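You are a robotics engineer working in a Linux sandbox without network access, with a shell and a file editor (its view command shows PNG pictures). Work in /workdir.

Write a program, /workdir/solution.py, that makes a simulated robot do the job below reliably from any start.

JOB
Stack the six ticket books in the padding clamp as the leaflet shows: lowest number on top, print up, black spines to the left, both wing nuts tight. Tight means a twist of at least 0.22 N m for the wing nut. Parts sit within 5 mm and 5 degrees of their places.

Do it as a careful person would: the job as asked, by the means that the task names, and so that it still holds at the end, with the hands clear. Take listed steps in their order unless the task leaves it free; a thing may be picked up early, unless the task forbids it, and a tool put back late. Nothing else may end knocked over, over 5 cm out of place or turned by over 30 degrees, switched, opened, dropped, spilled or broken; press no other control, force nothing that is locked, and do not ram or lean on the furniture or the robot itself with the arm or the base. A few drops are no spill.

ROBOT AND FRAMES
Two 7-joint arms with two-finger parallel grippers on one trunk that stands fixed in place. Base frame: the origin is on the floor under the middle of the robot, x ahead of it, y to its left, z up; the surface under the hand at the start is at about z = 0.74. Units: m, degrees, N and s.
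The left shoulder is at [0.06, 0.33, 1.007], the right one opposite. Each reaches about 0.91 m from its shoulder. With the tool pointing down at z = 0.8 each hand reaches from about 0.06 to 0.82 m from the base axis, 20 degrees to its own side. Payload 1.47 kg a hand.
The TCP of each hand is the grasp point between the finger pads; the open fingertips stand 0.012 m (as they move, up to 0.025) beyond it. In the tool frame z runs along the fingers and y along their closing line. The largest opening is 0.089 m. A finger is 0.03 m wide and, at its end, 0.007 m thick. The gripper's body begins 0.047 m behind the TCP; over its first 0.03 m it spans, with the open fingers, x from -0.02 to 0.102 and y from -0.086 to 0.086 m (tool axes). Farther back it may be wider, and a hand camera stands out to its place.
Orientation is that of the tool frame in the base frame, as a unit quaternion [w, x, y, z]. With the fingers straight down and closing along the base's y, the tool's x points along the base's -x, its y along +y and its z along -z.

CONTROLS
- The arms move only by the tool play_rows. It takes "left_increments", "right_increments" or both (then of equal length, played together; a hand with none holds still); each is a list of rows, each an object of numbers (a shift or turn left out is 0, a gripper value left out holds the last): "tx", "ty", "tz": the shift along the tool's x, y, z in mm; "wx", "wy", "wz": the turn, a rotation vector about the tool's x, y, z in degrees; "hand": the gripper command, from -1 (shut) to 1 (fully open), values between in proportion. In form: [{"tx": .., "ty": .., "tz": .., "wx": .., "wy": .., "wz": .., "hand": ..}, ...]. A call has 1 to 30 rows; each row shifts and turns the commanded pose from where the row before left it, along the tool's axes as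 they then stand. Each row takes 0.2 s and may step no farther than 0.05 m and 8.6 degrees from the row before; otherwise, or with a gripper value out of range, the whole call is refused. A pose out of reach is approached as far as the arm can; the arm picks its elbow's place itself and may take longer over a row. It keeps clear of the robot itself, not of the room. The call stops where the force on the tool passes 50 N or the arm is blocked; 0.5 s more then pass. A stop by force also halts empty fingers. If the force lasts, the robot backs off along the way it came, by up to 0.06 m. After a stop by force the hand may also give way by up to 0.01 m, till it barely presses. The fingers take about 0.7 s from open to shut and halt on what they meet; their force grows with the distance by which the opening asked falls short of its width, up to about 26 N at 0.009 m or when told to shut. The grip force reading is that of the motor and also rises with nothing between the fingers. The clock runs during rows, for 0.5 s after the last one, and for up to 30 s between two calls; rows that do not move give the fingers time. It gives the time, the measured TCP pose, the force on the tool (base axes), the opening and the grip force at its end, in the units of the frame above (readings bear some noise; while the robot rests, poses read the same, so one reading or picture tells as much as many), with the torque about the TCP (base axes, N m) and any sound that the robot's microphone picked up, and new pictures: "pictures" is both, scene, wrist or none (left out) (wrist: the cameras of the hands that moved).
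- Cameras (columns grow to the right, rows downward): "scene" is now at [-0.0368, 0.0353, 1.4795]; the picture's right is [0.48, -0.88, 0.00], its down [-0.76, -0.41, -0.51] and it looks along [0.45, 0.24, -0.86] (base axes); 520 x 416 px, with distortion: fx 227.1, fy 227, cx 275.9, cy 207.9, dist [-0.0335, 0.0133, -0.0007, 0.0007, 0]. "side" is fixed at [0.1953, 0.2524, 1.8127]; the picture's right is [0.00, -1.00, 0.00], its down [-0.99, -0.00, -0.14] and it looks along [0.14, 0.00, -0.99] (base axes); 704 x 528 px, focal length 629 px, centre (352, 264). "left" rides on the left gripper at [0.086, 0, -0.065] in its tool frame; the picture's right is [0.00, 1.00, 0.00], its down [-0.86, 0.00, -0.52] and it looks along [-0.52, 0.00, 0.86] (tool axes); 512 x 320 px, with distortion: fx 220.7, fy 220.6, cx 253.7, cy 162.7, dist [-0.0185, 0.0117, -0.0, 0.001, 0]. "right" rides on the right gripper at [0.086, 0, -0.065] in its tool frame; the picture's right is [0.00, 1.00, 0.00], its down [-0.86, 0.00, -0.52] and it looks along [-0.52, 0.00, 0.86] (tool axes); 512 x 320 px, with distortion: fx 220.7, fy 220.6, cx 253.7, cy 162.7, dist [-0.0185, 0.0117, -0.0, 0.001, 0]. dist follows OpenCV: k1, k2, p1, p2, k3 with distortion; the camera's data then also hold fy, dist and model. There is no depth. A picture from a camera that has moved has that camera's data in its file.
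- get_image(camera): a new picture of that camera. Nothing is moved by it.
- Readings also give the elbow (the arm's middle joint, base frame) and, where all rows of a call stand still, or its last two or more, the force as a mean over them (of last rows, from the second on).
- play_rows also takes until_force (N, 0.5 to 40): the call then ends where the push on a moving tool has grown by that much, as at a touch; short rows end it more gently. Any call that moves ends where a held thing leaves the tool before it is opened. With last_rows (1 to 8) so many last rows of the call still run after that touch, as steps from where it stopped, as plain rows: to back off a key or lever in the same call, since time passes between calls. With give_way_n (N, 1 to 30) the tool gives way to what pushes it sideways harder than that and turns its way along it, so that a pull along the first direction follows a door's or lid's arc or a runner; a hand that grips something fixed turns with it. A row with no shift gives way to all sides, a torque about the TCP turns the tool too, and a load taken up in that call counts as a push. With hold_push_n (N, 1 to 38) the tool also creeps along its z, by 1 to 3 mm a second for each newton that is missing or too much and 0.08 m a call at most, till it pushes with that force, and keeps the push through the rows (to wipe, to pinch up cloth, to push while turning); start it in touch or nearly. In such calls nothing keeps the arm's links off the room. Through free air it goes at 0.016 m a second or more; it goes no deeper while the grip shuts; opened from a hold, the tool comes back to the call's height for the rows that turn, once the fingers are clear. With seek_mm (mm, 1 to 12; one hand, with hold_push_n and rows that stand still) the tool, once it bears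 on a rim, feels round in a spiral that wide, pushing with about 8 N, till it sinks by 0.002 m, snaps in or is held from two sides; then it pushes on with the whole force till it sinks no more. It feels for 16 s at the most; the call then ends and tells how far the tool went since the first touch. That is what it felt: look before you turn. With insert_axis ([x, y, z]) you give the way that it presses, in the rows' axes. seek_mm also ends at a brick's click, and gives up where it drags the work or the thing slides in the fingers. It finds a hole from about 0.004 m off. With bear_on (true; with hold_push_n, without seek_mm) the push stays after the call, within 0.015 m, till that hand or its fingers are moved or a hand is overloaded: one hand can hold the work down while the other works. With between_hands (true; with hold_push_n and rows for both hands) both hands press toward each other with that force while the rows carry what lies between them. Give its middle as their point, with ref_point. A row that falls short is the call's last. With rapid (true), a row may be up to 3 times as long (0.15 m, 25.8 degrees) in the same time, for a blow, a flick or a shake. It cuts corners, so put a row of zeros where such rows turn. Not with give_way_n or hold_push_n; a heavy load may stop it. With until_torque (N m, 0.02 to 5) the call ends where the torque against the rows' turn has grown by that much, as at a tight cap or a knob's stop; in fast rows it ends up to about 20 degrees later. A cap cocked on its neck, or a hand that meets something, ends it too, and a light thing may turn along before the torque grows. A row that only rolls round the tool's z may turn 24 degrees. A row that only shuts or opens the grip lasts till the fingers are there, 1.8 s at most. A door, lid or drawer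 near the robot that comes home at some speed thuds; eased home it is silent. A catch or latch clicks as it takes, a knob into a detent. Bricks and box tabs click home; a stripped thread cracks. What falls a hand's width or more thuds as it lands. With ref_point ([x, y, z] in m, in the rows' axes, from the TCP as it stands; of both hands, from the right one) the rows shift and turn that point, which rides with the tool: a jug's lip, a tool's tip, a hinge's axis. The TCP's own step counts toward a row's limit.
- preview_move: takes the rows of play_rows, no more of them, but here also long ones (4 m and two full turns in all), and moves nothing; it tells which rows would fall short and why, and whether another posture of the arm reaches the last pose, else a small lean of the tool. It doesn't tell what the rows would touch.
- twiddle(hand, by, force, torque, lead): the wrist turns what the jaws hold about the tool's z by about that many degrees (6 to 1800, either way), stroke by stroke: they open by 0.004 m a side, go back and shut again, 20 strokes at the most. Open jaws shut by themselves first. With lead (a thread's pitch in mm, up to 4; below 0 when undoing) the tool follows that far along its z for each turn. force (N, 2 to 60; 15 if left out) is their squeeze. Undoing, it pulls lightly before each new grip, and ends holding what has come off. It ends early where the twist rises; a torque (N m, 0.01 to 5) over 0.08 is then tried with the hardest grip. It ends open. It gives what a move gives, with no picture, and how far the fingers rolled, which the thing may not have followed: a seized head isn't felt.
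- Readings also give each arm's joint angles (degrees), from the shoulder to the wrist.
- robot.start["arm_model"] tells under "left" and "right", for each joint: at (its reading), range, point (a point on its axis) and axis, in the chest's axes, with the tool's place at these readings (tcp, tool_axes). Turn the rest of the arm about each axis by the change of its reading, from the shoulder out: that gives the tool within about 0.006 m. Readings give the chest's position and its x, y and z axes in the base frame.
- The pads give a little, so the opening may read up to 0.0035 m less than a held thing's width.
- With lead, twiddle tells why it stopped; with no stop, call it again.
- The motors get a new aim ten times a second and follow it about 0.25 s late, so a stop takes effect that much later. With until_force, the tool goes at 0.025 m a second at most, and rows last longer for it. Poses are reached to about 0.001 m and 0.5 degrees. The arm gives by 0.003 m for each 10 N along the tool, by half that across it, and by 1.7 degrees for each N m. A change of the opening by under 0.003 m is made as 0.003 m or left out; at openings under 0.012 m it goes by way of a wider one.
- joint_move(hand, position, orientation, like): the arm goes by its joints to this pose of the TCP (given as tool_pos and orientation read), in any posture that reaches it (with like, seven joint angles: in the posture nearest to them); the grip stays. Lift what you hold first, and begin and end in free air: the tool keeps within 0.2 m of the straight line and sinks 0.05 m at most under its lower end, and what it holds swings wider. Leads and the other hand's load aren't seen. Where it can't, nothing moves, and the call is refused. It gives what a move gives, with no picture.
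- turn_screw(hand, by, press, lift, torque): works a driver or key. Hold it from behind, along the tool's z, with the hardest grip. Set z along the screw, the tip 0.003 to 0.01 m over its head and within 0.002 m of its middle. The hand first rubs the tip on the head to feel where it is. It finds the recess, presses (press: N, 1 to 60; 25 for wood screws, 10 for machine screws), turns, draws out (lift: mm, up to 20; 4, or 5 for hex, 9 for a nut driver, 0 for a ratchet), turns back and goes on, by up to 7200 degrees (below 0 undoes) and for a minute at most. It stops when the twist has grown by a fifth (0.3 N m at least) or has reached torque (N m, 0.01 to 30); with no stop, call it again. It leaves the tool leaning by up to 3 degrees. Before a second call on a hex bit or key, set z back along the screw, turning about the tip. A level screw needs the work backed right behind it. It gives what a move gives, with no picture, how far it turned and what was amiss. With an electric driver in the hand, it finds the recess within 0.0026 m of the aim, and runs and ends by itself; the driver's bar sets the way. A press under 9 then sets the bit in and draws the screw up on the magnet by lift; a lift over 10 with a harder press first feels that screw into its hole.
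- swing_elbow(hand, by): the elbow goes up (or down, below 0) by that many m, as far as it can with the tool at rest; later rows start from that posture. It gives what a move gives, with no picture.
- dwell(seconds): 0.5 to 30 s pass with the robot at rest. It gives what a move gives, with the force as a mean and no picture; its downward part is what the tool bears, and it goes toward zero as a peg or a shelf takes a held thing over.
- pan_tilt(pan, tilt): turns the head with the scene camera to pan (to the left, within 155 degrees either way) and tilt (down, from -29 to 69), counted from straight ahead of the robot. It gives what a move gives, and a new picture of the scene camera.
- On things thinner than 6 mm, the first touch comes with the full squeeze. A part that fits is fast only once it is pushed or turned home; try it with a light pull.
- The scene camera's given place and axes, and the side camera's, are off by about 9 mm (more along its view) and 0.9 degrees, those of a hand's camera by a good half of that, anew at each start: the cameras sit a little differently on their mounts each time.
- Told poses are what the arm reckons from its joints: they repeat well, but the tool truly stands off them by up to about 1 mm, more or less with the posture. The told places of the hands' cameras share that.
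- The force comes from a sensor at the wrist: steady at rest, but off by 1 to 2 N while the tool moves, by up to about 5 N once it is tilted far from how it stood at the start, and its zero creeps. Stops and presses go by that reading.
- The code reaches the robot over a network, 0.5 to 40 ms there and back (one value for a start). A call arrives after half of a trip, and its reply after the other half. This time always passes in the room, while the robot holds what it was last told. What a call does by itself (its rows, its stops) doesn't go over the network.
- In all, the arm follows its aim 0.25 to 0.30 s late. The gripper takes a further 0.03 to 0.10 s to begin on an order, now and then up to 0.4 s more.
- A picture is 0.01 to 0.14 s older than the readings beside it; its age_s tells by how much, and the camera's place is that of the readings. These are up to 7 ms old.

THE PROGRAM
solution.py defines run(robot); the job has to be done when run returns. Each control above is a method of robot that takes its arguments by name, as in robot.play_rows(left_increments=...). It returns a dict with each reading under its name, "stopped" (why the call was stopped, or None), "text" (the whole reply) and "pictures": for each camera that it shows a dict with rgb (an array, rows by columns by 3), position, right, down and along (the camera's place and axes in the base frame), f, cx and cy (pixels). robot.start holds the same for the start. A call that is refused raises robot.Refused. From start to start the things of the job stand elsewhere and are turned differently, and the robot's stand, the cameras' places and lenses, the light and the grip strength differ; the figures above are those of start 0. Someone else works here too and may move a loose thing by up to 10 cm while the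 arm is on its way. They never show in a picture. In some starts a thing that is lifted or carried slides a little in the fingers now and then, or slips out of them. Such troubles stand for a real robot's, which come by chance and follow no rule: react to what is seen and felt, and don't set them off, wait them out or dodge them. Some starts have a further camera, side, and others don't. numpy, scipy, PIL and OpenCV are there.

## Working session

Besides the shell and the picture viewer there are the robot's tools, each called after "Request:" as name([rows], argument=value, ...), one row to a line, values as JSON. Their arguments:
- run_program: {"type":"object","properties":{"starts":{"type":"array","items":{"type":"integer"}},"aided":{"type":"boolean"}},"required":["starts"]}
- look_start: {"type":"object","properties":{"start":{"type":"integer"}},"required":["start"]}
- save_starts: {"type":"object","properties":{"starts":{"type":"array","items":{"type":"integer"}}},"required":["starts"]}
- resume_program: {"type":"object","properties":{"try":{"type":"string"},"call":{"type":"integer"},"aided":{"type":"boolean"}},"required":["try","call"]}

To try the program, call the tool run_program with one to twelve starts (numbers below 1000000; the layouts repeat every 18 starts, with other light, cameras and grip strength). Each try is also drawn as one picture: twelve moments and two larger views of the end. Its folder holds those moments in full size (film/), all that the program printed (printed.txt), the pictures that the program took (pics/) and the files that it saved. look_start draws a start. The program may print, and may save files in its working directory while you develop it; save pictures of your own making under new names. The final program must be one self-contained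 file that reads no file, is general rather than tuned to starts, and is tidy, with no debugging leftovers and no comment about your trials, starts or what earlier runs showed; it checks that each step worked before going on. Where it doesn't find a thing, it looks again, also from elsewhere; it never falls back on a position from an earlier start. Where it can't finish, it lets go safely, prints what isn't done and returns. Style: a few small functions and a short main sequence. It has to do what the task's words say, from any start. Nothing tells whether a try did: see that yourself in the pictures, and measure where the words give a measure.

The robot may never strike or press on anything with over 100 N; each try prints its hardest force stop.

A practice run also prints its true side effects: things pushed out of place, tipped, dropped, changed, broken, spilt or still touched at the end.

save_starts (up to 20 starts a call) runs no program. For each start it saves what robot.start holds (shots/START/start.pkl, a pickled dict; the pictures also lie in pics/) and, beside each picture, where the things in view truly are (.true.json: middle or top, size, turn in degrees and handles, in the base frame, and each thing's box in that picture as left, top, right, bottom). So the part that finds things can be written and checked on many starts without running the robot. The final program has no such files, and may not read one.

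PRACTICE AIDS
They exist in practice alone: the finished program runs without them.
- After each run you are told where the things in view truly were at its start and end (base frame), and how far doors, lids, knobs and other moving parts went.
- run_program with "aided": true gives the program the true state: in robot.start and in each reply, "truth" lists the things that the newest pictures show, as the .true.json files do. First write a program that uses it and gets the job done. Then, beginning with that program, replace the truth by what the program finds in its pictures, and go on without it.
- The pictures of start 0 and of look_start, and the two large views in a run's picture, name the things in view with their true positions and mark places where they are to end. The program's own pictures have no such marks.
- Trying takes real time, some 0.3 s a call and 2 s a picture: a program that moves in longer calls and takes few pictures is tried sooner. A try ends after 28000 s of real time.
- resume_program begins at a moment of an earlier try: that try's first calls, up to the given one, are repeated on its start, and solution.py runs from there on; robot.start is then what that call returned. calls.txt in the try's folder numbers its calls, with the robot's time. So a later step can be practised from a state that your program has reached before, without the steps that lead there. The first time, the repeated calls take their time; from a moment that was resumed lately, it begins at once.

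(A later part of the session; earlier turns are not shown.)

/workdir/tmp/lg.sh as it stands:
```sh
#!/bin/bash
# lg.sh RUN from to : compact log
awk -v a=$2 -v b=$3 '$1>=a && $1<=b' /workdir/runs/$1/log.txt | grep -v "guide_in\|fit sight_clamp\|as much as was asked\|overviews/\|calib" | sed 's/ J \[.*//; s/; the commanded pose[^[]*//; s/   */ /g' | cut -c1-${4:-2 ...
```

Request:
run_program(starts=[18,19,20,26,27,30,28,29], aided=true)

```text
start 18: the program ran to its end; ended at 391 s after 192 calls; force stops 0; side effects: none; picture: runs/030_start18/film.png
truly, at the start (base frame, m): corner guide middle [0.522, 0.048, 0.819], turned -90.0 degrees; corner guide middle [0.523, -0.022, 0.819], turned -90.0 degrees; orange ticket book middle [0.279, 0.569, 0.76], turned -89.0 degrees; blue ticket book middle [0.372, 0.0, 0.76], turned -90.0 degrees; green ticket book middle [0.451, 0.48, 0.76], turned -90.0 degrees; pink ticket book middle [0.372, 0.48, 0.76], turned -90.0 degrees; yellow ticket book middle [0.292, -0.021, 0.76], turned 98.0 degrees; white ticket book middle [0.53, 0.48, 0.76], turned -90.0 degrees; pressing board middle [0.451, 0.0, 0.758], turned -90.0 degrees; pressing board middle [0.47, 0.24, 0.758], turned -90.0 degrees; top bar middle [0.531, 0.24, 0.758], turned -90.0 degrees; steel collar middle [0.512, 0.603, 0.756], turned 109.0 degrees; steel collar middle [0.25, 0.092, 0.751], turned -55.0 degrees; wing nut middle [0.414, 0.615, 0.763], turned -146.0 degrees; wing nut middle [0.473, -0.13, 0.763], turned -13.0 degrees; padding clamp base middle [0.367, 0.24, 0.839], turned -90.0 degrees
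truly, at the end (base frame, m): corner guide middle [0.387, 0.305, 0.823], turned 1.0 degrees; corner guide middle [0.388, 0.176, 0.823], turned -90.0 degrees; orange ticket book middle [0.279, 0.569, 0.76], turned -89.0 degrees; blue ticket book middle [0.372, 0.0, 0.76], turned -90.0 degrees; green ticket book middle [0.451, 0.48, 0.76], turned -90.0 degrees; pink ticket book middle [0.372, 0.48, 0.76], turned -90.0 degrees; yellow ticket book middle [0.292, -0.021, 0.76], turned 98.0 degrees; white ticket book middle [0.53, 0.48, 0.76], turned -90.0 degrees; pressing board middle [0.451, 0.0, 0.758], turned -90.0 degrees; pressing board middle [0.47, 0.24, 0.758], turned -90.0 degrees; top bar middle [0.531, 0.24, 0.758], turned -90.0 degrees; steel collar middle [0.512, 0.603, 0.756], turned 109.0 degrees; steel collar middle [0.25, 0.092, 0.751], turned -54.0 degrees; wing nut middle [0.414, 0.615, 0.763], turned -146.0 degrees; wing nut middle [0.473, -0.13, 0.763], turned -13.0 degrees; padding clamp base middle [0.367, 0.24, 0.839], turned -90.0 degrees
sim 391s calls 192 views 41 real 418s cpu 23s

start 19: the program ran to its end; ended at 986 s after 508 calls; force stops 0; side effects: none; picture: runs/030_start19/film.png
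truly, at the start (base frame, m): corner guide middle [0.573, -0.052, 0.819], turned -90.0 degrees; corner guide middle [0.573, -0.122, 0.819], turned -90.0 degrees; orange ticket book middle [0.344, 0.38, 0.76], turned -90.0 degrees; blue ticket book middle [0.423, -0.087, 0.76], turned -86.0 degrees; green ticket book middle [0.501, 0.38, 0.76], turned -90.0 degrees; pink ticket book middle [0.422, 0.38, 0.76], turned -90.0 degrees; yellow ticket book middle [0.344, -0.1, 0.76], turned -90.0 degrees; white ticket book middle [0.58, 0.38, 0.76], turned -90.0 degrees; pressing board middle [0.501, -0.1, 0.758], turned -90.0 degrees; pressing board middle [0.52, 0.14, 0.758], turned -90.0 degrees; top bar middle [0.581, 0.14, 0.758], turned -90.0 degrees; steel collar middle [0.507, 0.479, 0.756], turned -148.0 degrees; steel collar middle [0.556, -0.182, 0.756], turned -179.0 degrees; wing nut middle [0.372, 0.5, 0.763], turned 35.0 degrees; wing nut middle [0.455, -0.225, 0.763], turned -164.0 degrees; padding clamp base middle [0.417, 0.14, 0.839], turned -90.0 degrees
truly, at the end (base frame, m): corner guide middle [0.437, 0.075, 0.823], turned -90.0 degrees; corner guide middle [0.577, -0.127, 0.82], turned -90.0 degrees; orange ticket book middle [0.344, 0.38, 0.76], turned -90.0 degrees; blue ticket book middle [0.423, -0.087, 0.76], turned -86.0 degrees; green ticket book middle [0.501, 0.38, 0.76], turned -90.0 degrees; pink ticket book middle [0.422, 0.38, 0.76], turned -90.0 degrees; yellow ticket book middle [0.344, -0.1, 0.76], turned -90.0 degrees; white ticket book middle [0.58, 0.38, 0.76], turned -90.0 degrees; pressing board middle [0.501, -0.1, 0.758], turned -90.0 degrees; pressing board middle [0.52, 0.14, 0.758], turned -90.0 degrees; top bar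 middle [0.581, 0.14, 0.758], turned -90.0 degrees; steel collar middle [0.507, 0.479, 0.756], turned -148.0 degrees; steel collar middle [0.556, -0.182, 0.756], turned -179.0 degrees; wing nut middle [0.372, 0.5, 0.763], turned 35.0 degrees; wing nut middle [0.455, -0.225, 0.763], turned -164.0 degrees
[126] Trouble with the corner guide: the hand can't get at it.
[165] Trouble with the corner guide: the hand can't get at it.
[204] Trouble with the corner guide: the hand can't get at it.
[245] Trouble with the corner guide: the hand can't get at it.
[347] Trouble with the corner guide: it is not where it was.
[413] Trouble with the corner guide: it is not where it was.
[459] Trouble with the corner guide: the hand can't get at it.
[505] Trouble with the corner guide: the hand can't get at it.
[507] FAILED the corner guide could not be put in its place
sim 986s calls 508 views 128 real 730s cpu 113s

start 20: the program ran to its end; ended at 644 s after 363 calls; force stops 0; side effects: none; picture: runs/030_start20/film.png
truly, at the start (base frame, m): corner guide middle [0.523, -0.053, 0.819], turned -90.0 degrees; corner guide middle [0.523, -0.123, 0.819], turned -90.0 degrees; orange ticket book middle [0.267, 0.474, 0.76], turned 82.0 degrees; blue ticket book middle [0.372, -0.1, 0.76], turned -90.0 degrees; green ticket book middle [0.451, 0.38, 0.76], turned -90.0 degrees; pink ticket book middle [0.372, 0.38, 0.76], turned -90.0 degrees; yellow ticket book middle [0.294, -0.1, 0.76], turned -90.0 degrees; white ticket book middle [0.544, 0.443, 0.76], turned 95.0 degrees; pressing board middle [0.451, -0.1, 0.758], turned -90.0 degrees; pressing board middle [0.47, 0.14, 0.758], turned -90.0 degrees; top bar middle [0.531, 0.14, 0.758], turned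 -90.0 degrees; steel collar middle [0.267, 0.235, 0.756], turned 24.0 degrees; steel collar middle [0.575, -0.18, 0.751], turned -57.0 degrees; wing nut middle [0.352, 0.498, 0.763], turned 0.0 degrees; wing nut middle [0.323, -0.241, 0.763], turned 44.0 degrees; padding clamp base middle [0.367, 0.14, 0.839], turned -90.0 degrees
truly, at the end (base frame, m): corner guide middle [0.388, 0.205, 0.823], turned 0.0 degrees; corner guide middle [0.388, 0.075, 0.823], turned -90.0 degrees; orange ticket book middle [0.267, 0.474, 0.76], turned 82.0 degrees; blue ticket book middle [0.372, -0.1, 0.76], turned -90.0 degrees; green ticket book middle [0.451, 0.38, 0.76], turned -90.0 degrees; pink ticket book middle [0.372, 0.38, 0.76], turned -90.0 degrees; yellow ticket book middle [0.299, -0.098, 0.76], turned -90.0 degrees; white ticket book middle [0.544, 0.443, 0.76], turned 95.0 degrees; pressing board middle [0.451, -0.1, 0.758], turned -90.0 degrees; pressing board middle [0.47, 0.14, 0.758], turned -90.0 degrees; top bar middle [0.531, 0.14, 0.758], turned -90.0 degrees; steel collar middle [0.267, 0.235, 0.756], turned 24.0 degrees; steel collar middle [0.575, -0.18, 0.75], turned -56.0 degrees; wing nut middle [0.352, 0.498, 0.763], turned 0.0 degrees; wing nut middle [0.323, -0.241, 0.763], turned 44.0 degrees
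[144] Trouble with the corner guide: it is not where it was.
[206] Trouble with the corner guide: it doesn't go in.
[225] Trouble with the corner guide: it is not where it was.
[266] Trouble with the corner guide: the hand can't get at it.
sim 644s calls 363 views 80 real 520s cpu 58s

start 26: the program ran to its end; ended at 2799 s after 1417 calls; force stops 0; side effects: none; picture: runs/030_start26/film.png
truly, at the start (base frame, m): corner guide middle [0.522, 0.048, 0.819], turned -90.0 degrees; corner guide middle [0.523, -0.022, 0.819], turned -90.0 degrees; orange ticket book middle [0.294, 0.48, 0.76], turned -90.0 degrees; blue ticket book middle [0.372, 0.0, 0.76], turned -90.0 degrees; green ticket book middle [0.451, 0.48, 0.76], turned -90.0 degrees; pink ticket book middle [0.372, 0.48, 0.76], turned -90.0 degrees; yellow ticket book middle [0.294, 0.0, 0.76], turned -90.0 degrees; white ticket book middle [0.53, 0.48, 0.76], turned -90.0 degrees; pressing board middle [0.451, 0.0, 0.758], turned -90.0 degrees; pressing board middle [0.47, 0.24, 0.758], turned -90.0 degrees; top bar middle [0.531, 0.24, 0.758], turned -90.0 degrees; steel collar middle [0.267, 0.601, 0.756], turned -173.0 degrees; steel collar middle [0.522, -0.134, 0.756], turned -93.0 degrees; wing nut middle [0.352, 0.598, 0.763], turned 0.0 degrees; wing nut middle [0.463, -0.129, 0.763], turned 167.0 degrees; padding clamp base middle [0.367, 0.24, 0.839], turned -90.0 degrees
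truly, at the end (base frame, m): corner guide middle [0.572, 0.085, 0.77], turned -41.0 degrees; corner guide middle [0.387, 0.175, 0.823], turned -90.0 degrees; orange ticket book middle [0.294, 0.48, 0.76], turned -90.0 degrees; blue ticket book middle [0.372, 0.0, 0.76], turned -90.0 degrees; green ticket book middle [0.434, 0.481, 0.76], turned -92.0 degrees; pink ticket book middle [0.372, 0.48, 0.76], turned -90.0 degrees; yellow ticket book middle [0.294, 0.0, 0.76], turned -90.0 degrees; white ticket book middle [0.514, 0.534, 0.76], turned -90.0 degrees; pressing board middle [0.451, 0.0, 0.758], turned -90.0 degrees; pressing board middle [0.47, 0.24, 0.758], turned -90.0 degrees; top bar middle [0.531, 0.24, 0.758], turned -90.0 degrees; steel collar middle [0.267, 0.601, 0.756], turned -173.0 degrees; steel collar middle [0.522, -0.134, 0.756], turned -93.0 degrees; wing nut middle [0.352, 0.598, 0.763], turned 0.0 degrees; wing nut middle [0.463, -0.129, 0.763], turned 167.0 degrees; padding clamp base middle [0.367, 0.24, 0.839], turned -90.0 degrees
[188] Trouble with the corner guide: it doesn't go in.
[461] Trouble with the corner guide: the fingers missed it.
[622] Trouble with the corner guide: something is in the fingers' way.
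[784] Trouble with the corner guide: something is in the fingers' way.
[991] Trouble with the corner guide: something is in the fingers' way.
[1116] Trouble with the corner guide: something is in the fingers' way.
[1323] Trouble with the corner guide: it is not to be seen.
[1414] Trouble with the corner guide: something is in the fingers' way.
[1416] FAILED the corner guide could not be put in its place
sim 2799s calls 1417 views 375 real 2216s cpu 341s

start 27: the program ran to its end; ended at 730 s after 380 calls; force stops 0; side effects: none; picture: runs/030_start27/film.png
truly, at the start (base frame, m): corner guide middle [0.573, -0.002, 0.819], turned -90.0 degrees; corner guide middle [0.573, -0.072, 0.819], turned -90.0 degrees; orange ticket book middle [0.344, 0.43, 0.76], turned -90.0 degrees; blue ticket book middle [0.422, -0.05, 0.76], turned -90.0 degrees; green ticket book middle [0.501, 0.43, 0.76], turned -90.0 degrees; pink ticket book middle [0.422, 0.43, 0.76], turned -90.0 degrees; yellow ticket book middle [0.344, -0.05, 0.76], turned -90.0 degrees; white ticket book middle [0.58, 0.43, 0.76], turned -90.0 degrees; pressing board middle [0.501, -0.05, 0.758], turned -90.0 degrees; pressing board middle [0.52, 0.19, 0.758], turned -90.0 degrees; top bar middle [0.581, 0.19, 0.758], turned -90.0 degrees; steel collar middle [0.347, 0.586, 0.752], turned -19.0 degrees; steel collar middle [0.58, -0.166, 0.756], turned 81.0 degrees; wing nut middle [0.433, 0.566, 0.763], turned 146.0 degrees; wing nut middle [0.406, -0.198, 0.763], turned 161.0 degrees; padding clamp base middle [0.417, 0.19, 0.839], turned -90.0 degrees
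truly, at the end (base frame, m): corner guide middle [0.488, 0.025, 0.762], turned -106.0 degrees; corner guide middle [0.437, 0.125, 0.823], turned -90.0 degrees; orange ticket book middle [0.344, 0.43, 0.76], turned -90.0 degrees; blue ticket book middle [0.422, -0.053, 0.76], turned -90.0 degrees; green ticket book middle [0.501, 0.43, 0.76], turned -90.0 degrees; pink ticket book middle [0.422, 0.43, 0.76], turned -90.0 degrees; yellow ticket book middle [0.344, -0.05, 0.76], turned -90.0 degrees; white ticket book middle [0.58, 0.43, 0.76], turned -90.0 degrees; pressing board middle [0.5, -0.051, 0.758], turned -89.0 degrees; pressing board middle [0.52, 0.19, 0.758], turned -90.0 degrees; top bar middle [0.581, 0.19, 0.758], turned -90.0 degrees; steel collar middle [0.347, 0.586, 0.752], turned -19.0 degrees; steel collar middle [0.58, -0.166, 0.756], turned 81.0 degrees; wing nut middle [0.433, 0.566, 0.763], turned 146.0 degrees; wing nut middle [0.406, -0.198, 0.763], turned 161.0 degrees
[115] Trouble with the corner guide: something is in the fingers' way.
[153] Trouble with the corner guide: the fingers missed it.
[203] Trouble with the corner guide: something is in the fingers' way.
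[242] Trouble with the corner guide: something is in the fingers' way.
[270] Trouble with the corner guide: the fingers missed it.
[298] Trouble with the corner guide: the fingers missed it.
[341] Trouble with the corner guide: the hand can't get at it.
[377] Trouble with the corner guide: the fingers missed it.
[379] FAILED the corner guide could not be put in its place
sim 730s calls 380 views 88 real 530s cpu 75s

start 30: the program ran to its end; ended at 1296 s after 725 calls; force stops 0; side effects: none; picture: runs/030_start30/film.png
truly, at the start (base frame, m): corner guide middle [0.522, 0.098, 0.819], turned -90.0 degrees; corner guide middle [0.522, 0.028, 0.819], turned -90.0 degrees; orange ticket book middle [0.294, 0.53, 0.76], turned -90.0 degrees; blue ticket book middle [0.372, 0.05, 0.76], turned -90.0 degrees; green ticket book middle [0.451, 0.53, 0.76], turned -90.0 degrees; pink ticket book middle [0.372, 0.53, 0.76], turned -90.0 degrees; yellow ticket book middle [0.294, 0.05, 0.76], turned -90.0 degrees; white ticket book middle [0.53, 0.53, 0.76], turned -90.0 degrees; pressing board middle [0.526, -0.062, 0.758], turned 153.0 degrees; pressing board middle [0.47, 0.29, 0.758], turned -90.0 degrees; top bar middle [0.531, 0.29, 0.758], turned -90.0 degrees; steel collar middle [0.554, 0.648, 0.756], turned 147.0 degrees; steel collar middle [0.27, 0.183, 0.756], turned -58.0 degrees; wing nut middle [0.352, 0.634, 0.763], turned 68.0 degrees; wing nut middle [0.315, -0.082, 0.763], turned -97.0 degrees; padding clamp base middle [0.367, 0.29, 0.839], turned -90.0 degrees
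truly, at the end (base frame, m): corner guide middle [0.388, 0.355, 0.823], turned 0.0 degrees; corner guide middle [0.388, 0.225, 0.823], turned -90.0 degrees; orange ticket book middle [0.294, 0.53, 0.76], turned -90.0 degrees; blue ticket book middle [0.372, 0.05, 0.76], turned -90.0 degrees; green ticket book middle [0.451, 0.53, 0.76], turned -90.0 degrees; pink ticket book middle [0.372, 0.53, 0.76], turned -90.0 degrees; yellow ticket book middle [0.294, 0.05, 0.76], turned -90.0 degrees; white ticket book middle [0.53, 0.53, 0.76], turned -90.0 degrees; pressing board middle [0.526, -0.062, 0.758], turned 153.0 degrees; pressing board middle [0.47, 0.29, 0.758], turned -90.0 degrees; top bar middle [0.531, 0.29, 0.758], turned -90.0 degrees; steel collar middle [0.554, 0.648, 0.756], turned 147.0 degrees; steel collar middle [0.27, 0.183, 0.756], turned -58.0 degrees; wing nut middle [0.352, 0.634, 0.763], turned 68.0 degrees; wing nut middle [0.315, -0.082, 0.763], turned -97.0 degrees; padding clamp base middle [0.367, 0.29, 0.839], turned -90.0 degrees
[428] Trouble with the corner guide: the fingers missed it.
[500] Trouble with the corner guide: the fingers missed it.
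[544] Trouble with the corner guide: the hand can't get at it.
[596] Trouble with the corner guide: the fingers missed it.
[641] Trouble with the corner guide: it is not where it was.
[658] Trouble with the corner guide: it is not where it was.
sim 1296s calls 725 views 150 real 933s cpu 128s

start 28: the program ran to its end; ended at 533 s after 271 calls; force stops 0; side effects: none; picture: runs/030_start28/film.png
truly, at the start (base frame, m): corner guide middle [0.623, -0.002, 0.819], turned -90.0 degrees; corner guide middle [0.623, -0.072, 0.819], turned -90.0 degrees; orange ticket book middle [0.394, 0.43, 0.76], turned -90.0 degrees; blue ticket book middle [0.472, -0.05, 0.76], turned -90.0 degrees; green ticket book middle [0.551, 0.43, 0.76], turned -90.0 degrees; pink ticket book middle [0.472, 0.43, 0.76], turned -90.0 degrees; yellow ticket book middle [0.394, -0.05, 0.76], turned -90.0 degrees; white ticket book middle [0.63, 0.43, 0.76], turned -90.0 degrees; pressing board middle [0.585, -0.158, 0.758], turned 155.0 degrees; pressing board middle [0.57, 0.19, 0.758], turned -90.0 degrees; top bar middle [0.631, 0.19, 0.758], turned -90.0 degrees; steel collar middle [0.598, 0.588, 0.751], turned -115.0 degrees; steel collar middle [0.675, -0.068, 0.751], turned 21.0 degrees; wing nut middle [0.473, 0.597, 0.749], turned 163.0 degrees; wing nut middle [0.465, -0.213, 0.753], turned 119.0 degrees; padding clamp base middle [0.467, 0.19, 0.839], turned -90.0 degrees
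truly, at the end (base frame, m): corner guide middle [0.487, 0.255, 0.823], turned 2.0 degrees; corner guide middle [0.487, 0.126, 0.823], turned -90.0 degrees; orange ticket book middle [0.394, 0.43, 0.76], turned -90.0 degrees; blue ticket book middle [0.472, -0.05, 0.76], turned -90.0 degrees; green ticket book middle [0.551, 0.43, 0.76], turned -90.0 degrees; pink ticket book middle [0.472, 0.43, 0.76], turned -90.0 degrees; yellow ticket book middle [0.394, -0.05, 0.76], turned -90.0 degrees; white ticket book middle [0.63, 0.43, 0.76], turned -90.0 degrees; pressing board middle [0.585, -0.158, 0.758], turned 155.0 degrees; pressing board middle [0.57, 0.19, 0.758], turned -90.0 degrees; top bar middle [0.631, 0.19, 0.758], turned -90.0 degrees; steel collar middle [0.598, 0.588, 0.751], turned -114.0 degrees; steel collar middle [0.675, -0.068, 0.751], turned 20.0 degrees; wing nut middle [0.473, 0.597, 0.749], turned 163.0 degrees; wing nut middle [0.465, -0.213, 0.753], turned 120.0 degrees
[150] Trouble with the corner guide: it is not where it was.
sim 533s calls 271 views 58 real 474s cpu 40s

start 29: the program ran to its end; ended at 1084 s after 588 calls; force stops 0; side effects: none; picture: runs/030_start29/film.png
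truly, at the start (base frame, m): corner guide middle [0.622, 0.048, 0.819], turned -90.0 degrees; corner guide middle [0.623, -0.022, 0.819], turned -90.0 degrees; orange ticket book middle [0.363, 0.457, 0.76], turned 102.0 degrees; blue ticket book middle [0.472, 0.0, 0.76], turned -90.0 degrees; green ticket book middle [0.551, 0.48, 0.76], turned -90.0 degrees; pink ticket book middle [0.472, 0.48, 0.76], turned -90.0 degrees; yellow ticket book middle [0.394, 0.0, 0.76], turned -90.0 degrees; white ticket book middle [0.637, 0.505, 0.76], turned 103.0 degrees; pressing board middle [0.551, 0.0, 0.758], turned -90.0 degrees; pressing board middle [0.57, 0.24, 0.758], turned -90.0 degrees; top bar middle [0.631, 0.24, 0.758], turned -90.0 degrees; steel collar middle [0.44, 0.642, 0.752], turned -3.0 degrees; steel collar middle [0.377, -0.13, 0.756], turned 166.0 degrees; wing nut middle [0.406, 0.571, 0.763], turned 23.0 degrees; wing nut middle [0.416, -0.168, 0.749], turned 164.0 degrees; padding clamp base middle [0.467, 0.24, 0.839], turned -90.0 degrees
truly, at the end (base frame, m): corner guide middle [0.488, 0.306, 0.823], turned 1.0 degrees; corner guide middle [0.488, 0.176, 0.823], turned -90.0 degrees; orange ticket book middle [0.363, 0.459, 0.76], turned 102.0 degrees; blue ticket book middle [0.473, 0.001, 0.76], turned -90.0 degrees; green ticket book middle [0.551, 0.481, 0.76], turned -90.0 degrees; pink ticket book middle [0.472, 0.481, 0.76], turned -90.0 degrees; yellow ticket book middle [0.395, 0.001, 0.76], turned -90.0 degrees; white ticket book middle [0.637, 0.506, 0.76], turned 103.0 degrees; pressing board middle [0.552, 0.001, 0.758], turned -90.0 degrees; pressing board middle [0.571, 0.241, 0.758], turned -90.0 degrees; top bar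 middle [0.632, 0.241, 0.758], turned -90.0 degrees; steel collar middle [0.44, 0.642, 0.752], turned -3.0 degrees; steel collar middle [0.378, -0.129, 0.756], turned 166.0 degrees; wing nut middle [0.406, 0.572, 0.763], turned 23.0 degrees; wing nut middle [0.416, -0.168, 0.749], turned 164.0 degrees; padding clamp base middle [0.468, 0.241, 0.839], turned -90.0 degrees
[163] Trouble with the corner guide: it doesn't go in.
[228] Trouble with the corner guide: it doesn't go in.
[282] Trouble with the corner guide: it is not where it was.
[334] Trouble with the corner guide: it is not where it was.
[350] Trouble with the corner guide: it is not where it was.
[414] Trouble with the corner guide: something is in the fingers' way.
[443] Trouble with the corner guide: something is in the fingers' way.
sim 1084s calls 588 views 120 real 823s cpu 88s
```

```bash
cd /workdir && cat > tmp/g.sh <<'EOF'
echo "== $1"; tmp/lg.sh $1 $2 $3 190 | grep "plan\|grip\|feel\|PRINT\|seek\|in hand\|lying.*0.[5-9]\|TRUTH.*corner\|fit_level\|cannot" | sed 's/TRUTH.*\(corner([^)]*)\).*/TRUTH \1/; s/corner guide //; s/Trouble with the//; s/ at (.*) tool/ tool/; s/\["left.*//; s/\["right.*//; s/^ \([0-9]*\) [0-9.]* /\1 /' | cut -c1-110 | uniq -f1 -s 12 -w 12
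EOF
bash tmp/g.sh 030_start19 80 350; bash tmp/g.sh 030_start26 100 330
```

```text
== 030_start19
81 feel left 18.1 [433.5 76.1 900.9] F [0.3, 0.2, 0.1]
82 seek [0.4377, 0.0767, 0.8877] 
85 TRUTH corner(437 75 823 -90 0)
105 lying (657.2 88.9 763.0 y-0.8 t89.5) roll 5 0.48
117 lying (677.7 220.8 759.2 y-6.2 t90.1) roll 117 0.23
126 lying (568.1 435.1 749.8 y-178.3 t88.2) roll -131 0.57
126 PRINT  corner guide: the hand can't get at it.
144 lying (656.5 89.2 763.9 y10.5 t89.0) roll 3 0.48
156 lying (672.2 234.1 790.7 y-1.5 t79.7) roll 51 0.02
165 lying (568.3 435.8 753.2 y-179.6 t89.6) roll -132 0.55
165 PRINT  corner guide: the hand can't get at it.
183 lying (652.7 98.0 754.6 y174.7 t90.3) roll -46 0.37
193 lying (568.1 435.4 752.8 y180.0 t90.1) roll -131 0.59
204 lying (603.0 451.3 764.9 y1.0 t87.1) roll 73 0.55
204 PRINT  corner guide: the hand can't get at it.
234 lying (568.2 435.4 753.3 y-179.8 t89.9) roll -131 0.58
245 lying (602.2 451.7 768.8 y0.7 t89.2) roll 73 0.56
245 PRINT  corner guide: the hand can't get at it.
277 lying (513.8 375.0 788.5 y40.5 t94.1) roll 30 0.21
308 lying (659.8 97.8 735.1 y174.4 t90.7) roll -100 0.33
321 lying (666.8 225.0 770.1 y50.0 t87.4) roll 2 0.32
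341 plan right cost 0.30 tool (571.5 -118.9 880.2 y-93.0 t178.8) w0.0215 -> (28.0 72.5 9.0 y0.0 t0.0)
347 fit fit_level (579.2 -129.4 817.3 y-0.5 t0.0) 0.12
347 PRINT  corner guide: it is not where it was.
== 030_start26
104 lying (526.6 96.5 757.5 y14.7 t91.6) roll -180 0.76
105 plan left cost 48.53 tool (456.5 86.5 788.3 y8.1 t178.4) w0.003 -> ASIDE
108 fit fit_level (464.7 87.5 755.7 y0.0 t0.0) 0.82
110 feel left -0.2 [457.2 85.5 788. ] F [0.5, 0.1, -0.3]
111 grip 0.0029 F [0.5, 0.3, -0.1]
115 feel left 5.5 [536.4 -52. 811.5] F [0.6, -0.1, -0.1]
119 TRUTH corner(529 -46 780 90 93)
146 lying (536.9 17.1 774.6 y158.2 t93.8) roll -170 0.63
149 plan right cost 0.43 tool (541.3 -92.8 799.6 y-90.6 t169.5) w0.003 -> (165.0 -268.3 5.0 y90.1 t0.0)
152 fit fit_level (536.8 -44.1 772.8 y0.0 t0.0) 0.61
154 feel left 0.2 [535.5 -91. 803.3] F [-0.1, -0.4, 0.3]
155 grip 0.0029 F [-0.1, -0.4, 0.4]
159 TRUTH corner(538 -38 1009 89 0)
160 in hand [ 3.3 0.5 16.7] [-0.1 8.7 -0.1] 0.82
162 feel left 15.2 [530.1 -63.3 881. ] F [-0.4, -1.0, 0.5]
163 seek [0.5306, -0.0632, 0.881] 
164 TRUTH corner(538 -44 1008 90 9)
165 in hand [2.4 0.1 7.4] [-0. 4. 0.] 0.90
167 feel left 14.9 [530.1 -62.9 882. ] F [-0.4, -1.0, 0.6]
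168 seek [0.5301, -0.0617, 0.8822] 
169 TRUTH corner(537 -47 1007 89 13)
170 in hand [-2.1 0. -5.6] [ 0. -3.1 -0. ] 0.93
172 feel left 15.0 [529.5 -63. 881.3] F [-0.4, -1.1, 0.3]
173 seek [0.53, -0.0625, 0.8812] 
174 TRUTH corner(538 -46 1008 89 10)
175 in hand [2.1 0. 6.2] [ 0. 3.3 -0. ] 0.92
177 feel left 14.7 [529.6 -62.8 882.1] F [-0.4, -1.3, 0.8]
178 seek [0.5298, -0.0616, 0.8821] 
179 TRUTH corner(537 -47 1008 90 13)
180 in hand [-1.1 0. -2.7] [ 0. -1.5 -0. ] 0.92
182 feel left 14.9 [530.3 -62.4 881.9] F [-0.4, -1.3, 0.4]
183 seek [0.531, -0.0613, 0.8817] 
184 TRUTH corner(537 -47 1008 89 12)
185 in hand [ 0.9 -0. 2.4] [0. 1.2 0. ] 0.93
187 feel left 14.6 [530.2 -63.6 882. ] F [-0.5, -1.0, 0.2]
188 seek [0.5305, -0.0631, 0.8816] 
188 PRINT  corner guide: it doesn't go in.
191 feel left -0.5 [537. -94.9 803.2] F [-0.1, -0.6, -0.6]
195 TRUTH corner(531 -43 780 90 93)
222 lying (538.2 19.7 774.5 y159.1 t93.4) roll -171 0.63
225 plan right cost 0.41 tool (543.0 -90.1 800.3 y-90.2 t170.4) w0.003 -> (164.9 -198.8 5.0 y90.2 t0.0)
228 fit fit_level (538.3 -41.6 771.8 y-0.1 t0.0) 0.65
230 feel left -0.4 [541.9 -89.1 801.3] F [-0.2, -0.9, 0.0]
231 grip 0.0029 F [-0.2, -0.9, -0.1]
235 TRUTH corner(538 32 1009 90 0)
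236 in hand [0.3 0. 7.3] [ 0. 3.8 -0.1] 0.75
238 feel left 13.9 [530.6 8. 879.2] F [-0.5, -1.2, 0.1]
239 seek [0.5307, 0.0073, 0.8787] 
240 TRUTH corner(538 30 1007 90 3)
241 in hand [ 3.1 0.1 12.5] [-0. 6.6 -0. ] 0.88
243 feel left 14.3 [530.5 7.8 881.7] F [-0.6, -1.3, 0.4]
244 seek [0.531, 0.0087, 0.8817] 
245 TRUTH corner(538 26 1008 90 10)
246 in hand [-6. -0.1 -0.3] [ 0. -3.3 -0.1] 0.83
248 feel left 9.5 [530.4 4. 880.7] F [-0.6, -1.4, 0.1]
249 seek [0.5298, 0.0048, 0.8806] 
250 TRUTH corner(538 21 1014 90 6)
251 in hand [-3.8 -0.4 7.7] [ 0.1 1. -0. ] 0.86
253 feel left 4.1 [531. -2.5 880.8] F [-0.6, -1.3, 0.1]
257 TRUTH corner(572 85 770 -41 108)
284 lying (553.3 410.5 766.6 y0.1 t88.8) roll -95 0.42
```

```bash
cd /workdir && tmp/lg.sh 030_start19 40 100 160 | grep -v "fit <list" | cut -c1-150 | grep -v "TRUTH [a-bd-z]" | head -60; tmp/lg.sh 030_start19 320 347 160 | grep "standing\|view\|fit take"
```

```text
 43 84.0 view 11 views_around/spot_guides left yaw -30 lean 28 [ 530.5 -64.2 1024.6]
 43 84.0 standing (581.0 -94.5 752.0 y0.0 t0.0) ['(580.8 -58.9 757.0 y-90.5 t0.3)', '(581.2 -130.4 756.9 y-88.8 t0.4)']
 43 84.0 items pressing(502.4 -98.9 752.0 y0.1 t0.0) pressing(521.0 141.1 752.0 y-0.1 t0.0) ticket(344.9 -99.7 752.0 y0.1 t0.0) ticket(422.4 382.0 752
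 46 88.2 plan corner guide right cost 0.09 at (581.2 -130.4 756.9 y-88.8 t0.4) tool (571.9 -120.6 880.1 y1.2 t179.6) w0.0215 -> (28.0 -72.5 9.0 y-90.0
 49 92.8 view 12 take/_run/run right yaw 1 lean 1 [ 572.8 -120.4 940.7]
 49 92.8 fit take (580.8 -130.5 759.2 y-89.4 t0.2) 0.64
 49 92.8 fit fit_level (580.9 -130.4 821.7 y-0.4 t0.0) 0.63
 51 97.7 feel left -0.3 [ 571.8 -121.8 882.1] F [0.2, 0.3, 0.1]
 52 98.7 grip 0.0216 F [0.3, 0.2, 0.3]
 54 101.6 STEP corner guide 
 57 110.4 TRUTH corner(577 -127 820 -90 7)
 60 115.2 view 14 views_around/spot_guides left yaw -30 lean 28 [ 529.2 -65.6 1025.6]
 60 115.2 standing (581.2 -95.1 752.0 y0.3 t0.0) ['(581.1 -59.0 757.0 y-90.4 t0.2)']
 60 115.2 items pressing(502.0 -99.0 752.0 y-0.1 t0.0) pressing(520.8 140.9 752.0 y0.2 t0.0) ticket(344.7 -99.7 752.0 y-0.0 t0.0) ticket(422.0 381.8 7
 63 119.4 plan corner guide right cost 0.11 at (581.1 -59.0 757.0 y-90.4 t0.2) tool (572.0 -50.1 880.2 y-0.4 t179.8) w0.0215 -> (28.0 -72.5 9.0 y-90.0
 66 126.4 view 15 install right yaw 0 lean 0 [ 457.2 140.9 1020. ]
 68 129.3 view 16 take/install right yaw -0 lean 0 [571.7 -50.4 939.4]
 68 129.3 fit take (581.1 -61.0 759.6 y-89.9 t0.5) 0.55
 68 129.3 fit fit_level (581.1 -60.8 822.1 y-0.4 t0.0) 0.60
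 70 134.4 feel left -0.2 [572.3 -51.5 882.6] F [0.4, 0.4, 0.1]
 71 135.4 grip 0.0216 F [0.4, 0.3, 0.1]
 73 139.1 TRUTH corner(436 74 1001 -90 0)
 74 139.1 view 17 insert/put/install right yaw 0 lean 0 [ 436.4 74.6 1063.6]
 74 139.1 in hand [-0.3 -0.2 0.3] [ 0.1 -0.4 -0. ] 0.54
 76 144.6 feel left 6.7 [435.5 76. 889. ] F [0.6, 0.3, 0.3]
 77 161.8 seek [0.4351, 0.0756, 0.8883] ["right joints allow a turn about the tool's z of: [160.0, -220.0]", 'the right tool went since the first touc
 78 163.8 TRUTH corner(436 75 996 -89 1)
 79 163.8 view 18 insert/put/install right yaw 1 lean 1 [ 433.9 76.8 1060.2]
 79 163.8 in hand [ 2.1 -0.2 0.4] [ 0.1 0.4 -0. ] 0.52
 81 167.3 feel left 18.1 [433.5 76.1 900.9] F [0.3, 0.2, 0.1]
 82 181.9 STOP right stopped in row 3 (right hand): it sank and bears again, or is held from two sides[0.4377, 0.0767, 0.8877] F [0.3, 0.1, 0.0] w 0.0
 82 181.9 seek [0.4377, 0.0767, 0.8877] ["right joints allow a turn about the tool's z of: [160.0, -220.0]", 'the right tool went since the first touc
 85 185.6 TRUTH corner(437 75 823 -90 0)
 86 185.6 view 19 check/install right yaw 0 lean 0 [444.7 67.3 984.5]
 86 185.6 fit check (444.5 66.4 761.0 y-90.1 t0.0) 0.83
 87 189.7 swing right [-0.103, -0.5481, 1.1289] -> [-0.12, -0.3861, 1.237] tool moved [-0.1 -0.3 0.4] None
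 89 193.7 swing left [-0.1561, 0.1922, 1.1579] -> [-0.069, 0.4389, 1.252] tool moved [0.4 1. 0. ] None
 94 201.4 view 21 views_around/spot_guides left yaw -30 lean 28 [ 529.8 -64.4 1025. ]
 94 201.4 standing (581.0 -94.8 752.0 y0.0 t0.0) []
 96 204.0 view 22 views_around/spot_guides left yaw -30 lean 20 [618.1 45. 959.6]
 100 210.1 view 23 views_around/spot_guides left yaw -150 lean 0 [630.7 19.7 922.6]
 321 634.2 view 82 views_around/spot_guides left yaw -120 lean 0 [653.5 153.4 903.8]
 324 640.3 view 83 views_around/spot_guides left yaw -60 lean 20 [551.4 353.3 960.1]
 328 647.9 view 84 views_around/spot_guides left yaw 120 lean 0 [559.6 341.4 923.1]
 331 653.0 view 85 views_around/spot_guides left yaw 30 lean 20 [535.2 306.3 899.6]
 338 668.1 view 87 views_around/spot_guides left yaw -30 lean 28 [ 531.9 -56.4 1025.3]
 338 668.1 standing (581.0 -94.9 752.0 y0.0 t0.0) ['(578.3 -130.2 757.0 y-93.0 t1.2)']
 344 677.2 view 88 install right yaw -0 lean 0 [ 455. 141.1 1019.9]
 347 682.7 view 89 take/install right yaw -93 lean 1 [ 572.6 -116.5 940. ]
 347 682.7 fit take (576.5 -130.3 754.9 y-90.8 t2.6) 0.32
```

```bash
cd /workdir && bash tmp/g.sh 030_start27 100 300 | grep -v lying;  bash tmp/g.sh 030_start30 90 520 | grep -v "lying\|fit_level"
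```

```text
== 030_start27
109 plan left cost 29.92 tool (559.3 20.1 790.6 y-13.3 t167.1) w0.0115 -> ASIDE
113 fit fit_level (493.3 30.8 770.1 y-0.3 t0.0) 0.43
115 feel left 8.4 [560.3 25.9 798.1] F [-0.4, 0.7, -0.3]
115 PRINT  corner guide: something is in the fingers' way.
146 plan right cost 1.79 tool (485.8 27.9 799.1 y166.5 t171.4) w0.003 -> ASIDE
150 fit fit_level (495.6 30.9 767.4 y0.1 t0.0) 0.67
152 feel left -0.3 [486.5 27.5 799.1] F [0.2, -0.1, 0.5]
153 grip 0.0 F [0.1, -0.1, 0.5]
153 PRINT  corner guide: the fingers missed it.
197 plan right cost 2.71 tool (446.3 26.3 785.9 y166.6 t159.6) w0.0215 -> (160.8 -200.7 5.0 y-90.1 t0.0)
201 fit fit_level (494.1 30.6 772.3 y0.0 t0.0) 0.70
203 feel left 13.3 [445.2 23.1 798.9] F [0.3, -0.3, 0.4]
203 PRINT  corner guide: something is in the fingers' way.
236 plan right cost 2.51 tool (446.3 25.5 786.4 y166.7 t157.7) w0.0215 -> (161.2 -200.8 5.0 y-180.0 t0.0)
240 fit fit_level (494.3 30.5 772.1 y-0.0 t0.0) 0.67
242 feel left 12.8 [445.6 22.6 798.3] F [0.6, -0.4, 1.1]
242 PRINT  corner guide: something is in the fingers' way.
264 plan left cost 14.57 tool (559.3 18.2 793.1 y-13.2 t172.4) w0.0115 -> ASIDE
267 fit fit_level (494.2 29.7 773.3 y0.1 t0.0) 0.61
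269 feel left 4.0 [559.7 17.8 796.8] F [0.3, 0.2, -0.1]
270 grip 0.0 F [0.9, -0.2, 2.6]
270 PRINT  corner guide: the fingers missed it.
275 TRUTH corner(489 24 762 -104 90)
292 plan left cost 19.77 tool (556.0 15.2 792.7 y-13.9 t171.9) w0.0115 -> ASIDE
295 fit fit_level (490.9 27.8 773.3 y0.1 t0.0) 0.62
297 feel left 4.8 [556.5 15.9 797.5] F [0.1, 0.4, 0.4]
298 grip 0.0 F [0.9, 0.3, 3.8]
298 PRINT  corner guide: the fingers missed it.
== 030_start30
109 plan left cost 2.00 tool (516.9 110.5 797.3 y-16.3 t175.6) w0.0127 -> ASIDE
113 feel left 0.7 [516.2 110.7 798.9] F [0.1, -0.1, -0.2]
114 grip 0.014 F [0.1, -0.1, -0.1]
118 feel left 1.4 [531.3 72.5 806.4] F [-0.2, 1.0, 1.8]
125 TRUTH corner(532 6 775 1 90)
141 plan left cost 1.35 tool (530.5 72.4 805.8 y-88.8 t179.8) w0.0127 -> ASIDE
147 feel left -0.2 [531.3 72. 805.1] F [0.3, 0.4, 0.1]
148 grip 0.014 F [0.2, 0.5, 0.2]
150 feel left 0.8 [530.7 72.1 804.9] F [-0.2, 0.4, 1.5]
157 TRUTH corner(530 6 775 -1 90)
173 plan left cost 1.35 tool (530.6 72.4 805.9 y-90.4 t179.7) w0.0127 -> ASIDE
179 feel left -0.0 [531.6 71.5 805.5] F [0.0, 0.5, 0.2]
180 grip 0.014 F [-0.4, 0.3, 0.7]
182 feel left 0.9 [530.4 71.7 805.3] F [0.2, 0.2, 0.6]
205 plan left cost 1.36 tool (530.7 72.3 805.5 y-90.7 t179.7) w0.0127 -> ASIDE
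211 feel left 0.3 [530.8 71.3 805.3] F [0.1, 0.1, 0.3]
212 grip 0.014 F [0.3, 0.1, 0.4]
214 feel left 0.3 [529.8 71.3 805.3] F [0.2, 0.1, 0.6]
221 TRUTH corner(530 6 775 0 90)
237 plan left cost 1.37 tool (529.9 72.3 806.0 y-89.7 t179.2) w0.0127 -> ASIDE
243 feel left -0.1 [530.3 72.4 805.7] F [-0.3, 0.1, 0.6]
244 grip 0.014 F [-0.4, 0.0, 0.8]
246 feel left 1.3 [530.7 72.4 805.8] F [0.2, 0.1, 0.6]
269 plan left cost 1.35 tool (529.9 72.3 806.3 y-89.7 t179.6) w0.0127 -> ASIDE
275 feel left 0.2 [531.3 71.8 805.9] F [0.1, 0.2, 0.3]
276 grip 0.014 F [0.2, 0.1, 0.3]
278 feel left 1.0 [530.3 72. 805.5] F [0.3, 0.5, 0.4]
285 TRUTH corner(530 5 775 0 90)
301 plan left cost 1.35 tool (530.3 72.0 805.7 y-90.0 t179.7) w0.0127 -> ASIDE
307 feel left 0.3 [530.6 71.8 805.5] F [0.3, 0.2, 0.2]
308 grip 0.014 F [0.3, 0.3, 0.3]
310 feel left 0.8 [530.6 72.6 805.4] F [0.9, 1.0, 1.5]
333 plan left cost 1.35 tool (530.5 72.3 805.9 y-90.2 t179.7) w0.0127 -> ASIDE
339 feel left 0.3 [530.7 71.8 805.8] F [0.4, 0.4, 0.5]
340 grip 0.014 F [0.4, 0.4, 0.5]
342 feel left 1.0 [530.4 71.8 806. ] F [0.7, 0.1, 0.7]
365 plan left cost 1.36 tool (530.4 72.0 806.1 y-89.9 t179.4) w0.0127 -> ASIDE
371 feel left -0.2 [530.7 72.2 805.7] F [0.3, 0.5, 0.2]
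372 grip 0.014 F [0.3, 0.5, 0.3]
374 feel left 1.4 [529.8 71.5 805.5] F [0.3, 0.5, 0.5]
397 plan left cost 1.36 tool (530.2 71.3 805.8 y-90.0 t179.6) w0.0127 -> ASIDE
403 feel left 0.2 [530.1 71.1 805.9] F [0.2, 0.4, 0.1]
404 grip 0.014 F [0.3, 0.3, 0.3]
406 feel left 1.0 [530.2 71.6 806. ] F [0.2, 0.1, 0.4]
419 plan left cost 0.05 tool (543.3 34.0 880.2 y-83.4 t179.0) w0.0215 -> (28.0 72.5 9.0 y0.0 t0.0)
427 feel left -0.6 [543.7 32.2 878. ] F [0.2, 0.4, 0.3]
428 grip 0.0 F [0.2, 0.4, 0.2]
428 PRINT  corner guide: the fingers missed it.
449 plan left cost 1.37 tool (530.1 71.9 806.0 y90.3 t179.5) w0.0127 -> ASIDE
453 feel left -0.4 [530.5 71.7 806. ] F [-0.1, 0.4, -0.1]
454 grip 0.014 F [0.1, 0.5, -0.1]
457 feel left 1.7 [543.3 74.6 805.6] F [-0.5, 0.5, 0.3]
464 TRUTH corner(575 13 761 28 98)
494 plan right cost 1.10 tool (607.8 -27.3 794.9 y-61.8 t171.3) w0.003 -> (161.6 -200.8 5.0 y-0.1 t0.0)
499 feel left -0.4 [607.6 -26.6 794.6] F [0.1, 0.1, 0.0]
500 grip 0.0 F [0.2, 0.2, 0.2]
500 PRINT  corner guide: the fingers missed it.
```

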